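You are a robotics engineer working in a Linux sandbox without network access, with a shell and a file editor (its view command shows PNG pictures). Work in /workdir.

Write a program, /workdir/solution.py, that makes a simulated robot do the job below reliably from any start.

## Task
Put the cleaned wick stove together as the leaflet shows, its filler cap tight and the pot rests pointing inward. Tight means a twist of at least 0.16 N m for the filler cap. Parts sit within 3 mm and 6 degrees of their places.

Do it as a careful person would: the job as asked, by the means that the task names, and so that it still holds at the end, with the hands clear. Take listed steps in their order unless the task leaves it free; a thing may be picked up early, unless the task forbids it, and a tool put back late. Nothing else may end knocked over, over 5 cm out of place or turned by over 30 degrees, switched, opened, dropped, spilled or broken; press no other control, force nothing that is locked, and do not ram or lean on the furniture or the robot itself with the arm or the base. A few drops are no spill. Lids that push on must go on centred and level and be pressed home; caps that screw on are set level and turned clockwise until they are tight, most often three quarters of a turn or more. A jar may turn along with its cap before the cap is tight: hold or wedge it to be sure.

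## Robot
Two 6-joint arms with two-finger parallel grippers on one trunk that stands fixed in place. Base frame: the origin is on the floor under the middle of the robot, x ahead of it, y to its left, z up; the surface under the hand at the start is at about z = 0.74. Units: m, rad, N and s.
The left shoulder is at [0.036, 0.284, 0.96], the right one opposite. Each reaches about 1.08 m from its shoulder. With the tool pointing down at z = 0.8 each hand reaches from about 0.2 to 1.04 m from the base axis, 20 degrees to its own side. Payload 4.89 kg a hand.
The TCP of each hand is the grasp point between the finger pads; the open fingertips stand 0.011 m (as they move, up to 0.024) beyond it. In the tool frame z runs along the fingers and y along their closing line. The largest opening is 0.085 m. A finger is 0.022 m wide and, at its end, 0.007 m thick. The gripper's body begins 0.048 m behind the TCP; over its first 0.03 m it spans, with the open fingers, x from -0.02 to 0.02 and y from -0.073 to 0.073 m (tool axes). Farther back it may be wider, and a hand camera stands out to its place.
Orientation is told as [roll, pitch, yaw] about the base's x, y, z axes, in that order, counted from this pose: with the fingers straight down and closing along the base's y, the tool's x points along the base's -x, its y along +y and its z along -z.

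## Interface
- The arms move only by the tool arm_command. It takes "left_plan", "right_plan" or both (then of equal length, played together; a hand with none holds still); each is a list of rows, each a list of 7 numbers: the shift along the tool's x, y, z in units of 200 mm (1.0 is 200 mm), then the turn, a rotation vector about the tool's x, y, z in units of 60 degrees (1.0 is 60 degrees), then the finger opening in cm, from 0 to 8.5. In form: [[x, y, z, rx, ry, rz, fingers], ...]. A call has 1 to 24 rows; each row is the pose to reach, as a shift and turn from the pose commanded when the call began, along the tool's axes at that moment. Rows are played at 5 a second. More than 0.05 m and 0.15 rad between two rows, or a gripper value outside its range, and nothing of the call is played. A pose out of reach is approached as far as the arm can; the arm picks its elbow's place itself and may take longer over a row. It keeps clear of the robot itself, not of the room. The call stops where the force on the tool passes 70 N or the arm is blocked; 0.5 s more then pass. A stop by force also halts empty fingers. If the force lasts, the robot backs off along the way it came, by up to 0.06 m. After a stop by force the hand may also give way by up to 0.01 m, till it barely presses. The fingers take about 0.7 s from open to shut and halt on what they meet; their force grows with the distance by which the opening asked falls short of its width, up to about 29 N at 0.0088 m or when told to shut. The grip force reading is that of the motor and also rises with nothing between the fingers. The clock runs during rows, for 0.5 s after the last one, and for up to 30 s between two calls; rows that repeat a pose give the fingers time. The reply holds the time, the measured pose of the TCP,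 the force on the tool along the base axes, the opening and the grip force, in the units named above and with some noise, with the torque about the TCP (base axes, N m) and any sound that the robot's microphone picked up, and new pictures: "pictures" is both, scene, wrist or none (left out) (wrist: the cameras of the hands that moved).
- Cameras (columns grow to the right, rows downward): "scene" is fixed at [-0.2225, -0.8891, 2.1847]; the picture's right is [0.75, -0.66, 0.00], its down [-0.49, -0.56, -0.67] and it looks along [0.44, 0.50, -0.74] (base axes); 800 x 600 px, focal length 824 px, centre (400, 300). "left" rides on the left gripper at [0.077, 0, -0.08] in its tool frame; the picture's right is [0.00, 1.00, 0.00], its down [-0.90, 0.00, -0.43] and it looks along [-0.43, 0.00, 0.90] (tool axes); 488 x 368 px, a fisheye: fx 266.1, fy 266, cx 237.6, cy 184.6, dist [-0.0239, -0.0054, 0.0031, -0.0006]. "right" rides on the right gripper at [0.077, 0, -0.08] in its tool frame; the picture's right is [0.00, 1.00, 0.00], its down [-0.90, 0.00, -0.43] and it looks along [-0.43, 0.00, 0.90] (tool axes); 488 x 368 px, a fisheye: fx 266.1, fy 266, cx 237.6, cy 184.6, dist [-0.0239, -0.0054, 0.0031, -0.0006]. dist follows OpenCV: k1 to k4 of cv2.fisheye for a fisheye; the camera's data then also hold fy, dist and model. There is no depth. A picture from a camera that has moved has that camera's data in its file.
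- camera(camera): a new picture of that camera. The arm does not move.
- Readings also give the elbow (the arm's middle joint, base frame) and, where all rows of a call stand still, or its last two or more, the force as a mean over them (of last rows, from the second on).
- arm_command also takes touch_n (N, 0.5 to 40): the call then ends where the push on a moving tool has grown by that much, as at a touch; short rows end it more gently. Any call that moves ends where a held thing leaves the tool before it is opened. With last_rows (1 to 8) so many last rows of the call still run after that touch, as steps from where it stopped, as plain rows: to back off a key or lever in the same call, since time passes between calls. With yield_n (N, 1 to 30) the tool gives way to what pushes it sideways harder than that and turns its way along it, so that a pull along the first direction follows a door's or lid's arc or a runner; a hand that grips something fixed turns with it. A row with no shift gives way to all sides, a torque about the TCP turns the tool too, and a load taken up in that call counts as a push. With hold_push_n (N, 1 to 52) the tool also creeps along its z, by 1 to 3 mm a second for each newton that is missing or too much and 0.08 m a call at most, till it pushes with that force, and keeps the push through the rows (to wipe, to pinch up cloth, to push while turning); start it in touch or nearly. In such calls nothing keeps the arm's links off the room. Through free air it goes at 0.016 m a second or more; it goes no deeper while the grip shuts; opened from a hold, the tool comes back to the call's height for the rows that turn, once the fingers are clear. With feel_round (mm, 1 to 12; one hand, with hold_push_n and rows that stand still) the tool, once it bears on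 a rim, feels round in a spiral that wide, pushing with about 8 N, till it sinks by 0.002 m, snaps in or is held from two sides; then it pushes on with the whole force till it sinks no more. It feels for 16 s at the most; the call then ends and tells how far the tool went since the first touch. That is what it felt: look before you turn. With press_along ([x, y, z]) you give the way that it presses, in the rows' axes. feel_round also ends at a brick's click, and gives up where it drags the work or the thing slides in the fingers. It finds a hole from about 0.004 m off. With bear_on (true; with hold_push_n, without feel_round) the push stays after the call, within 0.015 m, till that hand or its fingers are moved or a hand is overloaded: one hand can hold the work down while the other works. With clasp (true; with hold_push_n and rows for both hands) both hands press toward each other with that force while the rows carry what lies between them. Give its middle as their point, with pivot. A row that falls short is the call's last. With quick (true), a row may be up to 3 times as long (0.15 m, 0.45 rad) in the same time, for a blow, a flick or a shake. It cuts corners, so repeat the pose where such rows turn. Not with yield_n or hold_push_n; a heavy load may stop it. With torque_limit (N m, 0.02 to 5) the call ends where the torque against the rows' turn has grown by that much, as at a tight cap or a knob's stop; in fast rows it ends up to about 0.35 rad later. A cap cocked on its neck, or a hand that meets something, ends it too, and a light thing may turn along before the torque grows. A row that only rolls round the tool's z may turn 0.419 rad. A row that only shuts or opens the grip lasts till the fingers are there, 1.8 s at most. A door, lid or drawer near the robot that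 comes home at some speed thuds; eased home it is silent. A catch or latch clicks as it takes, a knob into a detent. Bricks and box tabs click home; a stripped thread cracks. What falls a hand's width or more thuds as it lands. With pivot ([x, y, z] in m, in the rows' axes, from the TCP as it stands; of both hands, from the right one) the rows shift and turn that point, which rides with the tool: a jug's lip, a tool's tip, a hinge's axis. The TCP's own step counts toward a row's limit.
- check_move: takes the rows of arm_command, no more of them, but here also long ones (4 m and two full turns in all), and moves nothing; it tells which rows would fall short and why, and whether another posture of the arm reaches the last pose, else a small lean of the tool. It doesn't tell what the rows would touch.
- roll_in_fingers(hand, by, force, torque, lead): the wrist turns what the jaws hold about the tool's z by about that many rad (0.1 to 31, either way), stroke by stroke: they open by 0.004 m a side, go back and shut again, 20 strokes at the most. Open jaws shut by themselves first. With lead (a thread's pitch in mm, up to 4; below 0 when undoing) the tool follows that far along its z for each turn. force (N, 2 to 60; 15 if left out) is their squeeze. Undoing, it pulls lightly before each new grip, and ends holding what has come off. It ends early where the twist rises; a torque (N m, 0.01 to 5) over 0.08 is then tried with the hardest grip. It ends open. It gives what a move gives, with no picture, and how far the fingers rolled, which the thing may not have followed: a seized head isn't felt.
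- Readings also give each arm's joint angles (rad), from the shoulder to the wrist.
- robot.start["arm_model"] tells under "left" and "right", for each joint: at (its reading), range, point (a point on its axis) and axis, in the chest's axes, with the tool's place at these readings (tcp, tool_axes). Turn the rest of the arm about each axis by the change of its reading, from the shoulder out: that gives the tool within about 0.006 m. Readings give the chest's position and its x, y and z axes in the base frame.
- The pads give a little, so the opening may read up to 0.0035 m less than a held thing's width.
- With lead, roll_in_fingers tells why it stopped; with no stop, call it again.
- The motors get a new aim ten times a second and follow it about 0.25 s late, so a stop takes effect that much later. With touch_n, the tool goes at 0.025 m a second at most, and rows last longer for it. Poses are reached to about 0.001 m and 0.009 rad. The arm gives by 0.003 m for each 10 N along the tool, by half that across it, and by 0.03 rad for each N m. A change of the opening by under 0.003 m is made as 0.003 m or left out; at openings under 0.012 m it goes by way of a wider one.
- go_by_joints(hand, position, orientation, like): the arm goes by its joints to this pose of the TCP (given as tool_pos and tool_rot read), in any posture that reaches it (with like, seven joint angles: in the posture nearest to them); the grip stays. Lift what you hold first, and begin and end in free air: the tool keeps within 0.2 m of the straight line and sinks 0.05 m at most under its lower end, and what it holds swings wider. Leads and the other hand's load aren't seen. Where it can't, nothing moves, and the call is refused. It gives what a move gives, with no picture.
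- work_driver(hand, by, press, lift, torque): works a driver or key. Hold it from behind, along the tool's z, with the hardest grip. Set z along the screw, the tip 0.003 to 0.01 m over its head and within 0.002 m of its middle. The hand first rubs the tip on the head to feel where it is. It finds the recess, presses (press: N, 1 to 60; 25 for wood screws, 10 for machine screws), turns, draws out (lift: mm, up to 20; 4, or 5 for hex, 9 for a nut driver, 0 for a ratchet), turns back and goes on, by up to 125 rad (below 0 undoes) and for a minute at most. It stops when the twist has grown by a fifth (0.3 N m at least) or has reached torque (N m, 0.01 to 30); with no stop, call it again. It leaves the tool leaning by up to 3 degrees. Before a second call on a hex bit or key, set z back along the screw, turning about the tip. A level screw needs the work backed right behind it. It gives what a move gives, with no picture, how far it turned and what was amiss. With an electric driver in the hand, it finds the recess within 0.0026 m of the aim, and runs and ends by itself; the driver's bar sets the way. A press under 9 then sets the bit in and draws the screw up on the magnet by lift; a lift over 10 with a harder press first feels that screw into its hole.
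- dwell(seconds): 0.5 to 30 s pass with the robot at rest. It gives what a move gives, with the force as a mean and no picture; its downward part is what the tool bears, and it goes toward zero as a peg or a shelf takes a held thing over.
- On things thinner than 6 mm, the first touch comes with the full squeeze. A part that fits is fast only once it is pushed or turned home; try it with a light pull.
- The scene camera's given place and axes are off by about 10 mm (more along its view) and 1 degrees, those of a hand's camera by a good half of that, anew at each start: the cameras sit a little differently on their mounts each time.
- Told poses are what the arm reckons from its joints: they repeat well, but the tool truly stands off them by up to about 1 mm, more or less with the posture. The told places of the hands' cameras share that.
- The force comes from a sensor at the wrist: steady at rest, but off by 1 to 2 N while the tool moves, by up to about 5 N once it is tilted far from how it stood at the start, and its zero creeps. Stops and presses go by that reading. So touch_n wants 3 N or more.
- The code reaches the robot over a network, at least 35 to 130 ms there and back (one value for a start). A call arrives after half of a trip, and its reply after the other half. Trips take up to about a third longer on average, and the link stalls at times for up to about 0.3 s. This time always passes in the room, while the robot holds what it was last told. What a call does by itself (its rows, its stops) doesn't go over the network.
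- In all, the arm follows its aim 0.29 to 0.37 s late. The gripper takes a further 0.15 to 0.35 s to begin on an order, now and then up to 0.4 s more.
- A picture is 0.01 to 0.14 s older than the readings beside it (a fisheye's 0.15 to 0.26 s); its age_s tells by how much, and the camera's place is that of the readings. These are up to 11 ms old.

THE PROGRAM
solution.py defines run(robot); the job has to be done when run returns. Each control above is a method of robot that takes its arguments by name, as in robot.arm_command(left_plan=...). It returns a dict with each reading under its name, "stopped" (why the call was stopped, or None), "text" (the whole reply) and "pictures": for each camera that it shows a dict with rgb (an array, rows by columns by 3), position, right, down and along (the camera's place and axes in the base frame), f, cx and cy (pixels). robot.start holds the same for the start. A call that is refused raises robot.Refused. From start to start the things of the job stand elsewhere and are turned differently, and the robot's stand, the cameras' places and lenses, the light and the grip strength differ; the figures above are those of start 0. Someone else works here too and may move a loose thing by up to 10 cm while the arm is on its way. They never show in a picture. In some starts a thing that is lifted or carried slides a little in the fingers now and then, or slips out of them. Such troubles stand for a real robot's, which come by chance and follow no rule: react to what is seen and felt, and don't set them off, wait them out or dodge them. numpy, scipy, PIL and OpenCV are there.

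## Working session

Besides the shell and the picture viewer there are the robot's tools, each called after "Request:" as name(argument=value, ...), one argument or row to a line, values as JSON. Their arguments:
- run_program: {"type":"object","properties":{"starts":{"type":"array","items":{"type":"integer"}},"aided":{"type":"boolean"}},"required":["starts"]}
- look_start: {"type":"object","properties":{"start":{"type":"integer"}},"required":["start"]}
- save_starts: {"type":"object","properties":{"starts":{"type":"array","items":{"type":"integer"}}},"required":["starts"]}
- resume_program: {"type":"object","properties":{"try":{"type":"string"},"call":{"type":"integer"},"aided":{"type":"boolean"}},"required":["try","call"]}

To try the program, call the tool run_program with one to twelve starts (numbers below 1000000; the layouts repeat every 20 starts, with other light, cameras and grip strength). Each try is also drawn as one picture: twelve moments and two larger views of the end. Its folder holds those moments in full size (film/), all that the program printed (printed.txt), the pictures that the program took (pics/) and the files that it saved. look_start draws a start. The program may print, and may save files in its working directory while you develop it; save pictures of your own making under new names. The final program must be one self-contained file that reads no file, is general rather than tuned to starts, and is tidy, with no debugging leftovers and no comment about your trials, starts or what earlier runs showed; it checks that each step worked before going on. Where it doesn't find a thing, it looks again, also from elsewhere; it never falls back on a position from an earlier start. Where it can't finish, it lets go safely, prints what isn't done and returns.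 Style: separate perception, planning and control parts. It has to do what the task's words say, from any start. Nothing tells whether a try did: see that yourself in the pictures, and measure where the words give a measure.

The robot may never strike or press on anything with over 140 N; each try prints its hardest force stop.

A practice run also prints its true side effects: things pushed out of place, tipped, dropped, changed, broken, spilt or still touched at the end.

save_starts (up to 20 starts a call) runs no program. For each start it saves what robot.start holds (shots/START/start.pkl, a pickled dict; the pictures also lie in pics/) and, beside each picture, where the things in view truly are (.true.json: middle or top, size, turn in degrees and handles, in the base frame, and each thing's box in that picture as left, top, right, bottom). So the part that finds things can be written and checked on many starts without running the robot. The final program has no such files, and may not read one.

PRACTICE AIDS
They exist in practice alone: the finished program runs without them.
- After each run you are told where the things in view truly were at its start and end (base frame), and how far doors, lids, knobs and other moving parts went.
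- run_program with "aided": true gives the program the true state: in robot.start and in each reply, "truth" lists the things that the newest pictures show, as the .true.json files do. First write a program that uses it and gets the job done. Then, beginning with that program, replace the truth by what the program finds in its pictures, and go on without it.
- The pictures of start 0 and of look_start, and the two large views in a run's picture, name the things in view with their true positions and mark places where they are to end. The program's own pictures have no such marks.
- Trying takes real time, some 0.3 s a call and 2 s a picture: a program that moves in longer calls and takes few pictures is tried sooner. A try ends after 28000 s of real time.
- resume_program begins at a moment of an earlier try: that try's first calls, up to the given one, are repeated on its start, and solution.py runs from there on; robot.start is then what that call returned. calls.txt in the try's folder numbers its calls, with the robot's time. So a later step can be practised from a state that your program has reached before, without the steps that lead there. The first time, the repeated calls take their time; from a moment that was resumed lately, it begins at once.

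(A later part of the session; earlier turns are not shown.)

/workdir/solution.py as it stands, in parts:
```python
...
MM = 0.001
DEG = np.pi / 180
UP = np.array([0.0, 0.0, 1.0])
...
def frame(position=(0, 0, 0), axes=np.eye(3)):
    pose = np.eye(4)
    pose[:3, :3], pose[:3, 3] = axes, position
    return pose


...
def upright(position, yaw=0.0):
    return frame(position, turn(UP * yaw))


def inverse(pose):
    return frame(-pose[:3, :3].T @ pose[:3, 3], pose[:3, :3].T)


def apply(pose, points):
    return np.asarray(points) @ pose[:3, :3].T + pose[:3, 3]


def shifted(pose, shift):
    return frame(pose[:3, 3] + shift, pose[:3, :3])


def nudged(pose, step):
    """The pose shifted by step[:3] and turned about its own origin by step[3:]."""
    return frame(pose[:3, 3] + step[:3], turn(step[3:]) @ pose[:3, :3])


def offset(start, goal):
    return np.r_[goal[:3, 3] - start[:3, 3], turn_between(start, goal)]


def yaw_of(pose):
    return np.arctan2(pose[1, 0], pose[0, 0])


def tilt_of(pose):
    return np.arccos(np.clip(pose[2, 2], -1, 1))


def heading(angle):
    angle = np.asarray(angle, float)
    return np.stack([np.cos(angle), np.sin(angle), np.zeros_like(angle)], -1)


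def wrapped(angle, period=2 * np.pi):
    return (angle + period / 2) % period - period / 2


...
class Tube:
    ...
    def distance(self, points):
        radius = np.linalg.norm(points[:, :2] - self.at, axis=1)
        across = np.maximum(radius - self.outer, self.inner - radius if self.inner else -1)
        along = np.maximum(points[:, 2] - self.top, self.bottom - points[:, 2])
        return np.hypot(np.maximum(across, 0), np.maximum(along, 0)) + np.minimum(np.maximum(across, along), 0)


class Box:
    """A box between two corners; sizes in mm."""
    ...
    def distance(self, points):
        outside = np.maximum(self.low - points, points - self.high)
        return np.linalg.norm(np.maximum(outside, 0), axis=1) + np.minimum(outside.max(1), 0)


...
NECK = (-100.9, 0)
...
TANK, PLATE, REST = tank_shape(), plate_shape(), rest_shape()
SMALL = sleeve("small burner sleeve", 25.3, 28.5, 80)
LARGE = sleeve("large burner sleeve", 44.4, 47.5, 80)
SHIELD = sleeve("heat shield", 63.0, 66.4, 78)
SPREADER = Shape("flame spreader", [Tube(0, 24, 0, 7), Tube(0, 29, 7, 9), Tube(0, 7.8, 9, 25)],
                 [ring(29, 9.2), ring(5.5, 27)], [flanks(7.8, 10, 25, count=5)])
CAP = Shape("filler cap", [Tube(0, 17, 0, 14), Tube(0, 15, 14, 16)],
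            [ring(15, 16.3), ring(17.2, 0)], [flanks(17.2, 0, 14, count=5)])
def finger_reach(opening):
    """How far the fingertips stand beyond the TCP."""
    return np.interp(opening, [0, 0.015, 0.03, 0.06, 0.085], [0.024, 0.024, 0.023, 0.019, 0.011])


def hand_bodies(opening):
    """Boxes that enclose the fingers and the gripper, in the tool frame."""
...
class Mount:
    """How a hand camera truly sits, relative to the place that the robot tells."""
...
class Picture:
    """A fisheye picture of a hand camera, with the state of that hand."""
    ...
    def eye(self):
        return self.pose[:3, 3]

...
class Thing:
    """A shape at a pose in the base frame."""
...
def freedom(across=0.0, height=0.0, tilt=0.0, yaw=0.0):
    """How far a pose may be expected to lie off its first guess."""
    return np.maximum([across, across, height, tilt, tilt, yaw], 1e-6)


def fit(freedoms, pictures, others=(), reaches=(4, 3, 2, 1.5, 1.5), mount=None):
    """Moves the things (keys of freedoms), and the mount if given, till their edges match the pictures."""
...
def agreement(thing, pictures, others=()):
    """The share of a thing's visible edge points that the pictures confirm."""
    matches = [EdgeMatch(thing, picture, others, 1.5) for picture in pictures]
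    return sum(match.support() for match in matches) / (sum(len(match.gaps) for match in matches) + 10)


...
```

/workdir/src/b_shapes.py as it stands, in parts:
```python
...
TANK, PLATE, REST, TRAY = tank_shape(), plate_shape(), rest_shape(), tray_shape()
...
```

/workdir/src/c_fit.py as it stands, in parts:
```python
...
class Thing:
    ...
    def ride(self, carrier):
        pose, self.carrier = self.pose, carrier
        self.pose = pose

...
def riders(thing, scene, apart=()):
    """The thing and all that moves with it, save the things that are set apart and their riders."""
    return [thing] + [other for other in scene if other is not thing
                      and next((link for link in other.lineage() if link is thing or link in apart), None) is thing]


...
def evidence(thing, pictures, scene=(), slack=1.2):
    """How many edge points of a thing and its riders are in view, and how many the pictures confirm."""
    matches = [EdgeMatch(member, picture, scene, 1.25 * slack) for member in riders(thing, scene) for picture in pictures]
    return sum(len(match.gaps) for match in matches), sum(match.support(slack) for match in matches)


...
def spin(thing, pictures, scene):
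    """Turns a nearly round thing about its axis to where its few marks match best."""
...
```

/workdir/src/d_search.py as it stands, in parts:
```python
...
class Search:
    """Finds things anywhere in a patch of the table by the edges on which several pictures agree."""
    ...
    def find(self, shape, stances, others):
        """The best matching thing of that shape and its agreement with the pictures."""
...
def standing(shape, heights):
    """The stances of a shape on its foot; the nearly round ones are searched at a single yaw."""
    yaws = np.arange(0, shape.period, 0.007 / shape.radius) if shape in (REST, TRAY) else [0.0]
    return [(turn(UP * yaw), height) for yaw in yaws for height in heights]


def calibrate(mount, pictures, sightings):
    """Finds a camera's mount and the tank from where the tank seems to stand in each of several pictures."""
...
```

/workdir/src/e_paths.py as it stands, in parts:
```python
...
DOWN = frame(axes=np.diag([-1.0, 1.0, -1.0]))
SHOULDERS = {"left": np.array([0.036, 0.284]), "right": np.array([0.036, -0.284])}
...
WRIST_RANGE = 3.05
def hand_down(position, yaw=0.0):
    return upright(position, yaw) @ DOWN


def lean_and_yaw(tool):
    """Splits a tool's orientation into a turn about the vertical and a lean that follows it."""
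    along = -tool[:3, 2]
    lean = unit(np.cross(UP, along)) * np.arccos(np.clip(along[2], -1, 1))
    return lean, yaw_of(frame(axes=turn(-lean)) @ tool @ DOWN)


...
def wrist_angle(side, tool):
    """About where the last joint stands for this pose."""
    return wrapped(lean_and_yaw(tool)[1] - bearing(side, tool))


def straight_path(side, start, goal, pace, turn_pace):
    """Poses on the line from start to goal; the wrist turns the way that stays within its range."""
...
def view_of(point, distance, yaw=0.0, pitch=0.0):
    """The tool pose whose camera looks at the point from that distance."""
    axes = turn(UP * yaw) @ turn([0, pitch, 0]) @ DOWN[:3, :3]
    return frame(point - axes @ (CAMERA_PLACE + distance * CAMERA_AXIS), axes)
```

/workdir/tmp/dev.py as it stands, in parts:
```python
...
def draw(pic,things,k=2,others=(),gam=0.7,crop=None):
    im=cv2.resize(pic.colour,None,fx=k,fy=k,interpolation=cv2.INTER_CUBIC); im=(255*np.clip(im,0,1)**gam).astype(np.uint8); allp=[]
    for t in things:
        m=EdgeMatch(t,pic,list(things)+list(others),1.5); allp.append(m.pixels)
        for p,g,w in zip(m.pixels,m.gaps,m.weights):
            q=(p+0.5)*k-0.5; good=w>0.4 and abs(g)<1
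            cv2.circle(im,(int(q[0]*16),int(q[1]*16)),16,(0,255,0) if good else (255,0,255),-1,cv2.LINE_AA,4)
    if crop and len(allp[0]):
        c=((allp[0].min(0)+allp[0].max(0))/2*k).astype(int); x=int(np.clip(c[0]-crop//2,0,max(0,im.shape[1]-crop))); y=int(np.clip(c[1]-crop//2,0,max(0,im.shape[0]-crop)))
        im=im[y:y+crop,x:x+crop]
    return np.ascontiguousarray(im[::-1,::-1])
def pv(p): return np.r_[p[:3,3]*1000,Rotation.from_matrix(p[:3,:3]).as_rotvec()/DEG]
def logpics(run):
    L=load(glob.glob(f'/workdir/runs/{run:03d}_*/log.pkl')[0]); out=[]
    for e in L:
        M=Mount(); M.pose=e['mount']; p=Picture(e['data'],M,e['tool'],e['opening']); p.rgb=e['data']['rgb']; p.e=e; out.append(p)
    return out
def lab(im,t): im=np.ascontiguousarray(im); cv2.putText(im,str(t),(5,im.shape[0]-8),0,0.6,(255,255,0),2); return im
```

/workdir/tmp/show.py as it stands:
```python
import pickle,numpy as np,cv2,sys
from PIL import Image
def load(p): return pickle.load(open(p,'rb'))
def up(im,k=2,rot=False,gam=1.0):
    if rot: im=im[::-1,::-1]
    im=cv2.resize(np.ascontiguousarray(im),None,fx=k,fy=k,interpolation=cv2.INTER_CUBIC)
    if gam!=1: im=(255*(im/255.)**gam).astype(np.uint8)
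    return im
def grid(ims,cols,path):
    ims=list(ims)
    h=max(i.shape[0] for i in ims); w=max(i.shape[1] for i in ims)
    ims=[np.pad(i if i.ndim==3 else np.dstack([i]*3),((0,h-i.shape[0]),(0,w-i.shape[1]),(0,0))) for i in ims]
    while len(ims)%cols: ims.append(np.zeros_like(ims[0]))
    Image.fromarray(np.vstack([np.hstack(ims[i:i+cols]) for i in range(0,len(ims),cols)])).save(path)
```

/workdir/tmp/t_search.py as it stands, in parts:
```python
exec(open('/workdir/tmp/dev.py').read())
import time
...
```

```bash
cd /workdir; cat > src/e_plan.py <<'EOF'
# ======================================================================================
# Planning: the steps, their grips and their seats
# ======================================================================================

def grip_at(place, yaw, tips, width):
    """A tool pose in a part's frame that puts the fingertips at that height once they hold it; sizes in mm."""
    return hand_down(np.array([place[0], place[1], tips]) * MM + UP * finger_reach(width * MM), yaw)


class Step:
    """One step of the leaflet; sizes in mm.

    The part goes to one of the seats on its base and meets its guide `entry` above it. The fingers
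    come at it `opening` wide, hold it at `width` and let go of it at `release`.
    """

    def __init__(self, shape, base, seats, entry, grips, opening, width, release):
        self.shape, self.base = shape, base
        self.seats = [upright(np.array(place) * MM, yaw) for place, yaw in seats]
        self.grips = [grip_at(place, yaw, tips, width) for place, yaw, tips in grips]
        self.entry, self.opening, self.width, self.release = (v * MM for v in (entry, opening, width, release))


def around_axis(tips):
    return [((0, 0), yaw, tips) for yaw in np.arange(0, 360, 15) * DEG]


def along_radius(radius, tips, angles=range(0, 360, 15)):
    return [(radius * heading(angle * DEG), (angle + side) * DEG, tips) for angle in angles for side in (-90, 90)]


def on_axis(height, yaws=(0,)):
    return [((0, 0, height), yaw * DEG) for yaw in yaws]


PEG_ANGLES = (60, 180, 300)
CAP_TRAVEL = 5.2 * MM
LEAFLET = [
    Step(CAP, TANK, [((*NECK, 77.2), 0)], 7, around_axis(2), 50, 34, 42),
    Step(SMALL, TANK, on_axis(109.7), 9.5, around_axis(48), 75, 57, 68),
    Step(LARGE, TANK, on_axis(109.7), 7.5, along_radius(45.3, 62), 22, 4.3, 8),
    Step(SPREADER, TANK, on_axis(183), 7, around_axis(12), 36, 16, 28),
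    Step(SHIELD, TANK, on_axis(109.7), 7.5, along_radius(64.2, 60), 22, 4.3, 8),
    Step(PLATE, TANK, on_axis(192, (0, 120, 240)), 13, along_radius(79.7, 3.3, PEG_ANGLES), 52, 38, 48),
] + 3 * [Step(REST, PLATE, [(73.5 * heading(angle * DEG) + 3 * UP, angle * DEG) for angle in PEG_ANGLES], 13,
              [((0, 0), 0, 8), ((0, 0), np.pi, 8)], 30, 14, 26)]


def hand_points(opening):
    """Points all over the fingers, the gripper and its camera, in the tool frame."""
    points = []
    for body in hand_bodies(opening) + [Box((19, -24, -115), (104, 24, -64))]:
        ticks = [np.linspace(low, high, int((high - low) / 0.008) + 2) for low, high in zip(body.low, body.high)]
        grid = np.array(list(itertools.product(*ticks)))
        points.append(grid[body.distance(grid) > -0.1 * MM])
    return np.vstack(points)


def clearance(points, obstacles):
    """The least distance between the points and the things near them."""
    low, high = points.min(0)[:2], points.max(0)[:2]
    near = [thing for thing in obstacles
            if np.linalg.norm(thing.position[:2] - np.clip(thing.position[:2], low, high)) < thing.shape.radius + 0.1]
    return min([thing.distance(points).min() for thing in near], default=1.0)


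def strain(side, tool):
    """How awkward a pose is for an arm; infinite where it's out of reach."""
    wrist, stretch = abs(wrist_angle(side, tool)), np.linalg.norm(tool[:2, 3] - SHOULDERS[side])
    across = -tool[1, 3] * np.sign(SHOULDERS[side][1])
    if wrist > WRIST_RANGE - 0.12 or not 0.22 < stretch < 0.93 or across > 0.3:
        return np.inf
    return 0.1 * wrist ** 2 + 3 * max(across, 0) + 6 * max(stretch - 0.7, 0)


def seat_error(step, seat, pose):
    """How far a part lies off a seat: sideways, in height, and in angle."""
    local = inverse(seat) @ pose
    yaw = abs(wrapped(yaw_of(local), step.shape.period)) if step.shape.period else 0.0
    return np.hypot(*local[:2, 3]), local[2, 3], max(tilt_of(local), yaw)


def free_seats(step, base, scene):
    taken = [thing for thing in scene if thing.shape is step.shape and thing.carrier is base]
    return [seat for seat in step.seats
            if all(np.linalg.norm(thing.local[:3, 3] - seat[:3, 3]) > 0.02 for thing in taken)]


class Transfer:
    """A way to do a step: which hand takes which part by which grip, and where on the base it leaves it."""

    def __init__(self, side, part, grip, seat, cost):
        self.side, self.part, self.grip, self.seat, self.cost = side, part, grip, seat, cost


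def plan_transfer(step, parts, base, scene, misses):
    """The easiest transfer of one of the parts, or None; misses are tool poses that didn't work."""
    hand, transfers = hand_points(step.opening), []
    for part, grip in itertools.product(parts, step.grips):
        tool = part.pose @ grip
        if tilt_of(tool @ DOWN) > 40 * DEG:
            continue
        points = apply(tool, hand)
        room = clearance(np.vstack([points, points + UP * 0.04]), [thing for thing in scene if thing is not part])
        if room < -4 * MM:
            continue
        cost = 4 * np.exp(-room / 0.005) + 5 * sum(
            np.linalg.norm(offset(miss, tool) * [40, 40, 40, 2, 2, 2]) < 1 for miss in misses)
        seats = free_seats(step, base, scene)
        if not step.shape.period:
            seats = [seats[0] @ upright((0, 0, 0), flip - lean_and_yaw(grip)[1]) for flip in (0, np.pi)]
        for side, seat in itertools.product(SHOULDERS, seats):
            effort = strain(side, tool) + strain(side, base.pose @ seat @ grip)
            transfers.append(Transfer(side, part, grip, seat, cost + effort))
    return min((transfer for transfer in transfers if np.isfinite(transfer.cost)),
               key=lambda transfer: transfer.cost, default=None)


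def plan_spot(side, part, hold, near, table, scene):
    """A free place on the table, near the given one, where a held part can be stood: the tool's pose there."""
    others, points = [thing for thing in scene if thing is not part], hand_points(0.06)
    places = [np.array([x, y, table]) for x in np.arange(0.33, 0.6, 0.03) for y in np.arange(-0.4, 0.6, 0.03)]
    for place in sorted(places, key=lambda place: np.linalg.norm(place[:2] - near[:2])):
        pose = upright(place, yaw_of(part.pose))
        tool = pose @ inverse(hold)
        on_tray = any(np.all(np.abs(apply(inverse(thing.pose), place))[:2] < (0.135, 0.15))
                      for thing in others if thing.shape is TRAY)
        taken = np.vstack([apply(pose, part.shape.points), apply(tool, points)])
        if not on_tray and np.isfinite(strain(side, tool)) and clearance(taken, others) > 0.025:
            return tool
    return None


EOF
mv src/e_paths.py src/e0_paths.py; mv src/e0_paths.py src/e_a_paths.py; mv src/e_plan.py src/e_b_plan.py
cat > src/f_arm.py <<'EOF'
# ======================================================================================
# Control: one arm
# ======================================================================================

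class Setback(Exception):
    """Something didn't go as planned; the step has to be taken up again."""


class Arm:
    """One arm with its gripper and its camera."""

    MAX_ROWS = 24

    def __init__(self, robot, side):
        self.robot, self.side = robot, side
        self.mount = Mount()
        self._read(robot.start)
        self.asked = min(self.opening, 0.085)

    def _read(self, reply):
        self.reply = reply
        axes = Rotation.from_euler("xyz", reply[self.side + "_tool_rot"]).as_matrix()
        self.pose = frame(reply[self.side + "_tool_pos"], axes) @ DOWN
        self.opening = reply[self.side + "_grip_width"]
        self.force = np.array(reply.get(self.side + "_mean force", reply[self.side + "_wrist_force"]))
        self.torque = np.array(reply[self.side + "_ft_torque"])
        return reply["stopped"]

    @property
    def position(self):
        return self.pose[:3, 3]

    @property
    def yaw(self):
        return lean_and_yaw(self.pose)[1]

    def _row(self, pose):
        step = offset(np.eye(4), inverse(self.pose) @ pose)
        return [float(v) for v in (*step[:3] / 0.2, *step[3:] / (60 * DEG), self.asked * 100)]

    def _play(self, poses, **options):
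        plan = {self.side + "_plan": [self._row(pose) for pose in poses]}
        try:
            stopped = self._read(self.robot.arm_command(**plan, **options))
        except self.robot.Refused as refusal:
            raise Setback(f"the {self.side} arm refused a move: {refusal}")
        if stopped and "left the tool" in stopped:
            raise Setback("the part slipped out of the fingers")
        return stopped

    def move(self, *goals, pace=0.04, turn_pace=0.13, hold=0, **options):
        """Goes through the goals on straight lines, pace metres a row; gives the reason of a stop, or None."""
        poses, start = [], self.pose
        for goal in goals:
            poses += straight_path(self.side, start, goal, pace, turn_pace)
            start = goal
        poses += [start] * hold
        for first in range(0, len(poses), self.MAX_ROWS):
            stopped = self._play(poses[first:first + self.MAX_ROWS], **options)
            if stopped:
                return stopped
        return None

    def go(self, *goals, **options):
        """A move through free air, which has to arrive."""
        stopped = self.move(*goals, hold=2, **options)
        error = offset(self.pose, goals[-1])
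        if stopped or np.linalg.norm(error[:3]) > 0.01 or np.linalg.norm(error[3:]) > 0.06:
            raise Setback(f"the {self.side} hand didn't get where it should: {stopped or 'out of reach'}")

    def settle(self, goal):
        """Takes out what small error a move has left."""
        for _ in range(3):
            if np.linalg.norm(offset(self.pose, goal) * [1, 1, 0.5, 0.05, 0.05, 0.1]) < 0.4 * MM:
                break
            self.go(goal)

    def feel(self, goal, force, pace=0.005):
        """Goes slowly toward the goal till it touches something; gives how much of the way is left."""
        stopped = self.move(goal, pace=pace, hold=1, touch_n=force)
        return np.linalg.norm(self.position - goal[:3, 3]) if stopped else 0.0

    def set_fingers(self, opening):
        self.asked = opening
        self._play([self.pose] * 3)

    def holds(self, width):
        return abs(self.opening - width) < min(3 * MM, width / 2)

    def picture(self):
        data = self.robot.camera(camera=self.side)["pictures"][self.side]
        return Picture(data, self.mount, self.pose, self.opening)


EOF
cat > src/d_world.py <<'EOF'
class World:
    """What is known of the things on the table."""

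    STOCK = [PLATE, SHIELD, LARGE, SMALL, TRAY, TRAY, SPREADER, CAP, REST, REST, REST]
    LOW, HIGH = np.array([0.22, -0.62]), np.array([0.92, 0.72])
    PLAUSIBLE, SURE = 0.42, 0.56

    def __init__(self):
        self.things, self.tank, self.table = [], None, 0.74

    def loose(self, shape):
        return [thing for thing in self.things if thing.shape is shape and not thing.carrier]

    def seated(self, shape):
        return [thing for thing in self.things if thing.shape is shape and isinstance(thing.carrier, Thing)]

    def missing(self):
        shapes = list(self.STOCK)
        for thing in self.things:
            if thing.shape in shapes:
                shapes.remove(thing.shape)
        return shapes

    def sight_tank(self, picture, low=LOW, high=HIGH):
        """Where the bare tank seems to stand in one picture, whose camera may not be calibrated yet."""
        return Search([picture], low, high).find(TANK, standing(TANK, self.table + np.array([-0.01, 0, 0.01])), [])

    def set_tank(self, tank):
        if not self.tank:
            self.tank = tank
            self.things.append(tank)
        self.tank.pose, self.table = tank.pose, tank.position[2]

    def rating(self, thing, pictures):
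        return agreement(thing, pictures, self.things)

    def refine(self, freedoms, pictures, reaches=(6, 4, 3, 2, 1.5, 1.5)):
        fit(freedoms, pictures, self.things, reaches)

    def confirm(self, thing, pictures, looseness):
        """Refits a thing where it's believed to be; gives how well that matches, and keeps it if it does."""
        before = thing.pose
        self.refine({thing: looseness}, pictures)
        rating = self.rating(thing, pictures)
        if rating < self.PLAUSIBLE:
            thing.pose = before
        return rating

    def follow_tank(self, pictures):
        """Keeps up with the tank and all that sits on it, which may have been shifted."""
        tank, looseness = self.tank, freedom(4 * MM, MM, 0, 2 * DEG)
        rating = self.confirm(tank, pictures, looseness)
        if rating < self.SURE:
            before, stack = tank.pose, riders(tank, self.things)
            lead = next((thing for shape in (PLATE, SHIELD, LARGE) for thing in self.seated(shape)), tank)
            search = Search(pictures, tank.position - 0.15, tank.position + 0.15)
            found, _ = search.find(lead.shape, [(lead.pose[:3, :3], lead.position[2])],
                                   [thing for thing in self.things if isinstance(thing.carrier, Arm)])
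            if found:
                tank.pose = shifted(tank.pose, (found.position - lead.position) * [1, 1, 0])
                spin(tank, pictures, self.things)
                self.refine({tank: looseness}, pictures, (8, 6, 4, 3, 2, 1.5, 1.5))
            if self.rating(tank, pictures) < max(rating + 0.03, self.PLAUSIBLE):
                tank.pose = before
        return self.rating(tank, pictures) >= self.PLAUSIBLE

    def forget_moved(self, pictures):
        """Drops the loose things that should show well in the pictures but don't; tells if there were any."""
        gone = []
        for thing in self.things:
            if thing is not self.tank and not thing.carrier:
                if evidence(thing, pictures, self.things)[0] > 0.4 * len(thing.shape.points):
                    if self.confirm(thing, pictures, freedom(3 * MM, MM, DEG, 2 * DEG * bool(thing.shape.period))) < self.PLAUSIBLE:
                        gone.append(thing)
        self.things = [thing for thing in self.things if thing not in gone]
        return bool(gone)

    def find_missing(self, pictures, low=LOW, high=HIGH):
        search = Search(pictures, np.maximum(low, self.LOW), np.minimum(high, self.HIGH))
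        for shape in self.missing():
            thing, rating = search.find(shape, standing(shape, [self.table + 2 * MM * (shape is not TRAY)]), self.things)
            if rating >= self.PLAUSIBLE:
                self.things.append(thing)


EOF
cat > src/g_job.py <<'EOF'
# ======================================================================================
# Control: the job
# ======================================================================================

class Assembler:
    """Works through the leaflet; looks before each move that matters and checks each result."""

    ATTEMPTS = 6
    CRUISE = 0.245
    TIGHT = 0.28

    def __init__(self, robot):
        self.arms = {side: Arm(robot, side) for side in SHOULDERS}
        self.world = World()
        self.active = None
        self.misses = []

    # ---- moving about ----

    def load(self, arm):
        return next((thing for thing in self.world.things if thing.carrier is arm), None)

    def aloft(self, arm, tool):
        """The pose right above the given one at which the hand and its load pass over everything."""
        points = apply(tool, hand_points(arm.opening))
        if self.load(arm):
            points = np.vstack([points, apply(tool @ self.load(arm).local, self.load(arm).shape.points)])
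        return shifted(tool, UP * max(self.world.table + self.CRUISE - points[:, 2].min(), 0))

    def travel(self, arm, goal):
        """Goes up, over everything, and ends aloft at or above the goal."""
        if self.active not in (None, arm):
            self.park(self.active)
        self.active = arm
        arm.go(self.aloft(arm, arm.pose), self.aloft(arm, goal))

    def park(self, arm):
        y = 0.45 * np.sign(SHOULDERS[arm.side][1])
        arm.go(self.aloft(arm, arm.pose), hand_down([0.36, y, self.world.table + 0.38]))
        self.active = None

    # ---- looking ----

    def look_from(self, arm, tool):
        self.travel(arm, tool)
        return arm.picture()

    def overview(self, x, y, yaw=0.0, side=None):
        """A picture of the table around a place, by the given or the nearer hand."""
        arm = self.arms[side or ("left" if y > self.world.tank.position[1] else "right")]
        arm.asked = 0.085
        place = [np.clip(x, 0.35, 0.72), np.clip(y, -0.5, 0.6), self.world.table + 0.31]
        return self.look_from(arm, hand_down(place, yaw))

    def find_tank(self, arm):
        for x, y in ((0.6, 0.05), (0.5, -0.1), (0.6, 0.2), (0.7, -0.1), (0.45, 0.15)):
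            tank, rating = self.world.sight_tank(self.overview(x, y, side=arm.side))
            if rating >= World.PLAUSIBLE:
                return tank
        raise Setback("the tank isn't to be seen")

    def calibrate_camera(self, arm):
        """Looks at the bare tank from all round to learn how the camera sits."""
        tank = self.world.tank or self.find_tank(arm)
        arm.mount.pose, pictures, sightings = np.eye(4), [], []
        for yaw, pitch in ((0, 0), (0, 25), (60, 0), (-40, -20), (-70, 0), (-130, 0)):
            yaw *= np.sign(SHOULDERS[arm.side][1])
            pictures.append(self.look_from(arm, view_of(tank.position + UP * 0.125, 0.26, yaw * DEG, pitch * DEG)))
            sightings.append(self.world.sight_tank(pictures[-1], tank.position - 0.15, tank.position + 0.15))
            if sightings[-1][1] >= World.SURE:
                tank = sightings[-1][0]
        if max(rating for _, rating in sightings) < World.SURE:
            self.world.set_tank(self.find_tank(arm))
            raise Setback("the tank was lost from sight")
        self.world.set_tank(calibrate(arm.mount, pictures, sightings))
        if np.sort([self.world.rating(self.world.tank, [picture]) for picture in pictures])[0] < World.PLAUSIBLE:
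            raise Setback("the views of the tank don't agree")

    def survey(self, side):
        """Looks over one side of the tank and notes the things there."""
        sign, middle = np.sign(SHOULDERS[side][1]), self.world.tank.position[1]
        pictures = [self.overview(x, middle + sign * y, side=side)
                    for x, y in ((0.68, 0.16), (0.68, 0.36), (0.5, 0.36), (0.5, 0.16))]
        self.world.follow_tank(pictures)
        self.world.forget_moved(pictures)
        edges = np.sort([middle - sign * 0.12, sign])
        self.world.find_missing(pictures, (0, edges[0]), (1, edges[1]))

    def look_around(self, place, yaw=0.0):
        """Takes stock anew around a place where something has changed."""
        side = "left" if place[1] > self.world.tank.position[1] else "right"
        pictures = [self.overview(place[0] + x, place[1] + y, yaw, side) for x, y in ((0.08, 0), (-0.03, 0.09), (-0.03, -0.09))]
        self.world.follow_tank(pictures)
        self.world.forget_moved(pictures)
        self.world.find_missing(pictures, place[:2] - 0.28, place[:2] + 0.28)

    def seek(self, shape):
        """Makes sure that a loose part of that shape is known."""
        for side in SHOULDERS:
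            if not self.world.loose(shape):
                self.survey(side)
        if not self.world.loose(shape):
            raise Setback(f"the {shape.name} isn't to be seen")

    # ---- handling ----

    def pick(self, arm, step, part, grip):
        world = self.world
        arm.asked = step.opening
        picture = self.look_from(arm, part.pose @ grip)
        if world.forget_moved([picture]) or not world.follow_tank_if_seen([picture]):
            raise Setback("something has been moved")
        for height in (0.05, 0.0):
            tool = part.pose @ grip
            if arm.feel(nudged(tool, np.r_[tool[:3, 2] * -height, 0, 0, 0]), 5) > 2.5 * MM:
                self.misses.append(tool)
                raise Setback(f"something is in the way to the {step.shape.name}")
            if height:
                if world.confirm(part, [arm.picture()], freedom(3 * MM, MM, DEG, 2 * DEG * bool(part.shape.period))) < World.PLAUSIBLE:
                    raise Setback(f"the {step.shape.name} isn't where it was")
                arm.go(part.pose @ grip @ frame((0, 0, -height)))
        arm.set_fingers(0)
        if not arm.holds(step.width):
            self.misses.append(tool)
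            raise Setback(f"the fingers didn't get the {step.shape.name}")
        part.ride(arm)
        if arm.feel(shifted(arm.pose, UP * 0.02), 9) > 5 * MM:
            raise Setback(f"the {step.shape.name} doesn't come free")
        self.check_hold(arm, step, part, [arm.picture()])

    def check_hold(self, arm, step, part, pictures):
        """Measures how the part lies in the fingers, where it may have slid."""
        looseness = freedom(3 * MM, 5 * MM, 4 * DEG, 3 * DEG * bool(part.shape.period))
        if not arm.holds(step.width) or not self.world.follow_held(part, pictures, looseness):
            raise Setback(f"the {step.shape.name} isn't held as it should be")

    def look_at_work(self, arm, step, part, base):
        """Measures the held part and its base in one picture."""
        pictures = [arm.picture()]
        self.check_hold(arm, step, part, pictures)
        if step.shape is PLATE:
            found = self.world.rating(base, pictures) >= 0.3
        else:
            found = self.world.follow_tank(pictures)
            self.world.refine({base: freedom(MM, MM, 0.2 * DEG * (base.shape is PLATE), 0.5 * DEG)}, pictures, (2, 1.5, 1.5))
        if not found:
            raise Setback("the tank isn't where it was")

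    def set_on(self, arm, step, part, base, seat):
        """Brings the held part over its seat and lowers it by feel till it sits."""
        def tool_at(height, aside=np.zeros(3)):
            return shifted(base.pose @ seat, UP * height + aside) @ inverse(part.local)

        self.travel(arm, tool_at(0))
        self.look_at_work(arm, step, part, base)
        self.travel(arm, tool_at(0))
        if arm.feel(tool_at(step.entry + 0.012), 5):
            self.check_hold(arm, step, part, [arm.picture()])
        self.look_at_work(arm, step, part, base)
        for aside in [np.zeros(3)] * 2 + list(1.3 * MM * heading(np.array([0, 3, 1, 4, 2, 5]) * 60 * DEG)):
            arm.go(tool_at(step.entry + 3 * MM, aside))
            arm.settle(tool_at(step.entry + 3 * MM, aside))
            arm.feel(tool_at(-5 * MM, aside), 4, pace=0.002)
            self.look_at_work(arm, step, part, base)
            _, gap, _ = seat_error(step, base.pose @ seat, part.pose)
            if gap < 0.45 * step.entry:
                return
            arm.go(shifted(arm.pose, UP * (step.entry + 6 * MM - gap)))
            self.look_at_work(arm, step, part, base)
        raise Setback(f"the {step.shape.name} doesn't go onto its seat")

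    def tighten(self, arm, step):
        """Screws the cap down stroke by stroke, in a swing that keeps the fingers off the burner."""
        swing, front, centre, zero = 35 * DEG, arm.yaw, arm.position - UP * MM, 0.0
        for _ in range(40):
            end = nudged(arm.pose, np.r_[0, 0, 0, UP * wrapped(front - swing - arm.yaw)])
            if arm.move(end, turn_pace=0.1, hold=2, torque_limit=0.12, hold_push_n=3):
                twists = []
                while wrapped(arm.yaw - front) > -swing and len(twists) < 16:
                    arm.move(nudged(arm.pose, np.r_[0, 0, 0, UP * -0.04]), turn_pace=0.021, hold=2)
                    twists.append(arm.torque[2] - zero)
                    if len(twists) >= 2 and np.mean(twists[-2:]) >= self.TIGHT:
                        return
                if len(twists) == 16 and np.mean(twists[-8:]) >= 0.2:
                    return
            arm.set_fingers(step.release)
            arm.go(hand_down(centre, front + swing), turn_pace=0.3)
            zero, rest = 0.7 * zero + 0.3 * arm.torque[2], arm.force
            arm.set_fingers(0)
            if not arm.holds(step.width):
                raise Setback("the cap has left the neck")
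            centre = centre + (arm.position - centre + (arm.force - rest) * 0.15 * MM) * [0.4, 0.4, 0]
        raise Setback("the cap doesn't get tight")

    def let_go(self, arm, opening):
        if self.load(arm):
            self.load(arm).ride(None)
        arm.set_fingers(opening)
        arm.go(arm.pose @ frame((0, 0, -0.05)), pace=0.008)

    def check_seated(self, arm, step, part, base, seat):
        pictures = [arm.picture()]
        looseness = freedom(2 * MM, 3 * MM, 3 * DEG, 2 * DEG * bool(part.shape.period))
        freedoms = {part: looseness} if step.shape is PLATE else {part: looseness, base: freedom(MM, MM, 0, 0.5 * DEG)}
        self.world.refine(freedoms, pictures)
        aside, gap, angle = seat_error(step, base.pose @ seat, part.pose)
        note("seated", step.shape.name, aside * 1000, gap * 1000, angle / DEG, self.world.rating(part, pictures))
        if self.world.rating(part, pictures) < World.PLAUSIBLE or aside > 3 * MM or abs(gap) > 3 * MM or angle > 5 * DEG:
            raise Setback(f"the {step.shape.name} doesn't sit right")
        part.ride(base)

    def measure_stack(self, arm, tool):
        """Measures the tank, and each part on it, from where the plate is going to hide them."""
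        pictures = [self.look_from(arm, tool)]
        if not self.world.follow_tank(pictures):
            raise Setback("the tank isn't where it was")
        pictures.append(self.look_from(arm, shifted(arm.pose, UP * 0.04)))
        self.world.refine({thing: freedom(MM, MM, 0, DEG * bool(thing.shape.period))
                           for thing in riders(self.world.tank, self.world.things)}, pictures, (3, 2, 1.5, 1.5))

    def do_step(self, step):
        world = self.world
        base = world.tank if step.base is TANK else world.seated(step.base)[0]
        self.seek(step.shape)
        transfer = plan_transfer(step, world.loose(step.shape), base, world.things, self.misses)
        if not transfer:
            raise Setback(f"there's no way to take the {step.shape.name}")
        arm, part, seat = self.arms[transfer.side], transfer.part, transfer.seat
        note("plan", step.shape.name, arm.side, pv(part.pose @ transfer.grip @ DOWN), transfer.cost)
        if step.shape is PLATE:
            arm.asked = 0.085
            self.measure_stack(arm, base.pose @ seat @ transfer.grip)
        self.pick(arm, step, part, transfer.grip)
        self.set_on(arm, step, part, base, seat)
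        if step.shape is CAP:
            self.tighten(arm, step)
            seat = shifted(seat, -UP * CAP_TRAVEL)
            part.pose = base.pose @ seat
        self.let_go(arm, step.release)
        self.check_seated(arm, step, part, base, seat)

    # ---- recovering ----

    def empty_hand(self, step):
        """Stands what the working hand still holds on a free place, and frees the hand."""
        arm = self.active
        part = arm and self.load(arm)
        if part and not arm.holds(step.width):
            self.world.things.remove(part)
        elif part:
            spot = plan_spot(arm.side, part, part.local, arm.position, self.world.table, self.world.things)
            self.travel(arm, spot)
            arm.feel(shifted(spot, -UP * 0.01), 4)
            self.let_go(arm, step.opening)
        elif arm and arm.asked == 0:
            self.let_go(arm, step.opening)

    def persist(self, action, recover):
        """Tries the action till it works; tells whether it did."""
        for attempt in range(self.ATTEMPTS):
            try:
                if attempt:
                    recover(attempt)
                action()
                return True
            except Setback as setback:
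                print(f"Setback: {setback}.")
        return False

    def regroup(self, step, attempt):
        place = self.active.position if self.active else self.world.tank.position
        self.empty_hand(step)
        self.look_around(place, (0, 0.5, -0.5)[(attempt - 1) % 3])

    def prepare(self, side):
        self.calibrate_camera(self.arms[side])
        self.survey(side)

    def assemble(self):
        """Gives the steps that aren't done."""
        for arm in self.arms.values():
            self.park(arm)
        for side in SHOULDERS:
            if not self.persist(lambda: self.prepare(side), lambda attempt: None):
                return LEAFLET
        for index, step in enumerate(LEAFLET):
            self.misses = []
            if not self.persist(lambda: self.do_step(step), lambda attempt: self.regroup(step, attempt)):
                self.persist(lambda: self.empty_hand(step), lambda attempt: None)
                return LEAFLET[index:]
        return []


def run(robot):
    assembler = Assembler(robot)
    undone = assembler.assemble()
    if assembler.active:
        assembler.persist(lambda: assembler.park(assembler.active), lambda attempt: None)
    print("Not done: " + ", ".join(step.shape.name for step in undone) if undone else "The stove is put together.")
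EOF
python3 - <<'EOF'
s=open('/workdir/src/d_world.py').read()
s=s.replace('''    def forget_moved(''','''    def follow_tank_if_seen(self, pictures):
        return evidence(self.tank, pictures, self.things)[0] < 250 or self.follow_tank(pictures)

    def follow_held(self, part, pictures, looseness):
        """Refits a held part, which may have slid down in the fingers."""
        start, tries = part.pose, []
        for slide in (0, 5 * MM, 10 * MM):
            part.pose = shifted(start, -UP * slide)
            self.refine({part: looseness}, pictures, (8, 6, 4, 3, 2, 1.5, 1.5))
            tries.append((self.rating(part, pictures), part.pose))
            if tries[-1][0] >= self.SURE:
                break
        rating, part.pose = max(tries, key=lambda pair: pair[0])
        return rating >= self.PLAUSIBLE

    def forget_moved(''')
s=s.replace("before, stack = tank.pose, riders(tank, self.things)","before = tank.pose")
open('/workdir/src/d_world.py','w').write(s)
EOF
cat > tmp/hooks.py <<'EOF'


# ---- development hooks ----
import pickle, sys, traceback, inspect
LOG=[]; NOTES=[]; CUR={}
np.set_printoptions(precision=1,suppress=True,linewidth=200)
def pv(p): return np.r_[p[:3,3]*1000,Rotation.from_matrix(p[:3,:3]).as_rotvec()/DEG]
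def note(*a):
    NOTES.append(f"{CUR.get('t',0):6.1f} c{CUR.get('n',0)} p{len(LOG)-1} "+' '.join('%.2f'%x if isinstance(x,float) else str(x) for x in a))
def snap():
    A=CUR.get('A')
    if A and LOG: LOG[-1]['things']=[(t.shape.name,t.pose.copy(),'arm' if isinstance(t.carrier,Arm) else 'base' if t.carrier else None) for t in A.world.things]
_pic=Arm.picture
def _picture(self):
    snap(); CUR['n']=CUR.get('n',0)+1
    r=self.robot.camera(camera=self.side); d=r['pictures'][self.side]
    tag='/'.join(f.function for f in inspect.stack()[1:4][::-1])
    LOG.append(dict(data={k:v for k,v in d.items() if k!='rgb'},png=cv2.imencode('.png',d['rgb'])[1],tool=self.pose,opening=self.opening,mount=self.mount.pose.copy(),tag=tag,side=self.side,truth=r.get('truth')))
    return Picture(d,self.mount,self.pose,self.opening)
Arm.picture=_picture
_rd=Arm._read
def _read(self,reply):
    s=_rd(self,reply); 
    if 'pictures' in reply and reply is not self.robot.start: CUR['n']=CUR.get('n',0)+1
    CUR['t']=reply['t']
    heard=[l for l in reply['text'].split('\n') if 'heard' in l or 'short' in l]
    if s or heard: note('   stop',self.side,pv(self.pose@DOWN),'w',self.opening*1000,'F',self.force,'Tz',float(self.torque[2]),(s or '')[:90],heard)
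    return s
Arm._read=_read
_ini=Assembler.__init__
def _init(self,robot): _ini(self,robot); CUR['A']=self
Assembler.__init__=_init
_rat=World.rating
def _rating(self,thing,pictures):
    r=_rat(self,thing,pictures); f=inspect.stack()[1].function
    note('      rate',f,thing.shape.name,pv(thing.pose),r); return r
World.rating=_rating
_fm=World.find_missing
def _find(self,*a,**k):
    n=len(self.things); _fm(self,*a,**k)
    for t in self.things[n:]: note('  found',t.shape.name,pv(t.pose),agreement(t,a[0],self.things))
World.find_missing=_find
_sb=Setback.__init__
def _sbi(self,m): Exception.__init__(self,m); note('SETBACK',m)
Setback.__init__=_sbi
_run=run
def run(robot):
    try: _run(robot)
    finally:
        snap(); pickle.dump(LOG,open('log.pkl','wb')); open('notes.txt','w').write('\n'.join(NOTES))
EOF
cat > tmp/mk.sh <<'EOF'
#!/bin/bash
cd /workdir; cat src/[a-x]_*.py tmp/hooks.py $1 > solution.py; python3 -m pyflakes solution.py 2>/dev/null | grep -v redefinition; python3 -c "import solution"
EOF
python3 - <<'EOF'
s=open('/workdir/tmp/dev.py').read()
a=s.index('def logpics'); b=s.index('def lab')
s=s[:a]+'''SHAPES={s.name:s for s in (TANK,PLATE,REST,TRAY,SMALL,LARGE,SHIELD,SPREADER,CAP)}
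class Log:
    def __init__(self,run,start=None):
        self.dir=glob.glob(f'/workdir/runs/{run:03d}_start{"*" if start is None else start}')[0]; self.L=load(self.dir+'/log.pkl')
    def __len__(self): return len(self.L)
    def __getitem__(self,i):
        e=self.L[i]; M=Mount(); M.pose=e['mount']; d=dict(e['data'])
        if 'png' in e: d['rgb']=cv2.imdecode(e['png'],1)
        p=Picture(d,M,e['tool'],e['opening']); p.rgb=d['rgb']; p.e=e; p.i=i
        p.things=[Thing(SHAPES[t[0]],t[1]) for t in e.get('things',[])]; return p
logpics=Log
'''+s[b:]
s=s.replace("im=(255*np.clip(im,0,1)**gam)","im=(255*np.clip(im,0,1)**(2*gam))")
s+='''
def sheet(run,start,idx,k=1,cols=3,marks=True,path='/workdir/tmp/a.png'):
    L=Log(run,start); ims=[]
    for i in idx:
        p=L[i]; im=draw(p,p.things,k) if marks and p.things else up(p.rgb,k,True,0.75); ims.append(lab(im,f"{i} {p.e['tag'][-40:]}"))
    grid(ims,cols,path)
'''
open('/workdir/tmp/dev.py','w').write(s)
EOF
ls src; tmp/mk.sh
```

```text
a_head.py
b_shapes.py
c_fit.py
d_search.py
d_world.py
e_a_paths.py
e_b_plan.py
f_arm.py
g_job.py
```

Request:
run_program(
  starts=[0],
)

```text
start 0: the program ran to its end; ended at 533 s after 236 calls; force stops 0; side effects: none; picture: runs/015_start0/film.png
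truly, at the start (base frame, m): stove tank middle [0.611, -0.013, 0.842], turned -90.0 degrees; small burner sleeve middle [0.533, -0.22, 0.784], turned 180.0 degrees; large burner sleeve middle [0.665, -0.238, 0.784], turned 180.0 degrees; flame spreader middle [0.394, -0.27, 0.753], turned -114.0 degrees; heat shield middle [0.66, -0.382, 0.783], turned 180.0 degrees; top plate middle [0.615, 0.329, 0.752], turned -80.0 degrees; pot rest middle [0.534, 0.185, 0.757], turned 2.0 degrees; pot rest middle [0.615, 0.188, 0.757], turned 2.0 degrees; pot rest middle [0.697, 0.19, 0.757], turned 2.0 degrees; filler cap middle [0.525, -0.425, 0.752], turned 180.0 degrees; orange tray middle [0.615, -0.32, 0.747], turned -90.0 degrees; brown tray middle [0.614, 0.296, 0.747], turned -88.0 degrees
truly, at the end (base frame, m): stove tank middle [0.592, -0.015, 0.842], turned -90.0 degrees; small burner sleeve middle [0.533, -0.22, 0.784], turned 180.0 degrees; large burner sleeve middle [0.665, -0.238, 0.784], turned 180.0 degrees; flame spreader middle [0.394, -0.27, 0.753], turned -114.0 degrees; heat shield middle [0.66, -0.382, 0.783], turned 180.0 degrees; top plate middle [0.615, 0.329, 0.752], turned -80.0 degrees; pot rest middle [0.534, 0.185, 0.757], turned 2.0 degrees; pot rest middle [0.615, 0.188, 0.757], turned 2.0 degrees; pot rest middle [0.697, 0.19, 0.757], turned 2.0 degrees; filler cap middle [0.419, -0.01, 0.748], turned 120.0 degrees
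Setback: the tank isn't where it was.
Setback: the tank isn't where it was.
Setback: the tank isn't where it was.
Setback: the tank isn't where it was.
Setback: the tank isn't where it was.
Setback: the tank isn't where it was.
Not done: filler cap, small burner sleeve, large burner sleeve, flame spreader, heat shield, top plate, pot rest, pot rest, pot rest
```

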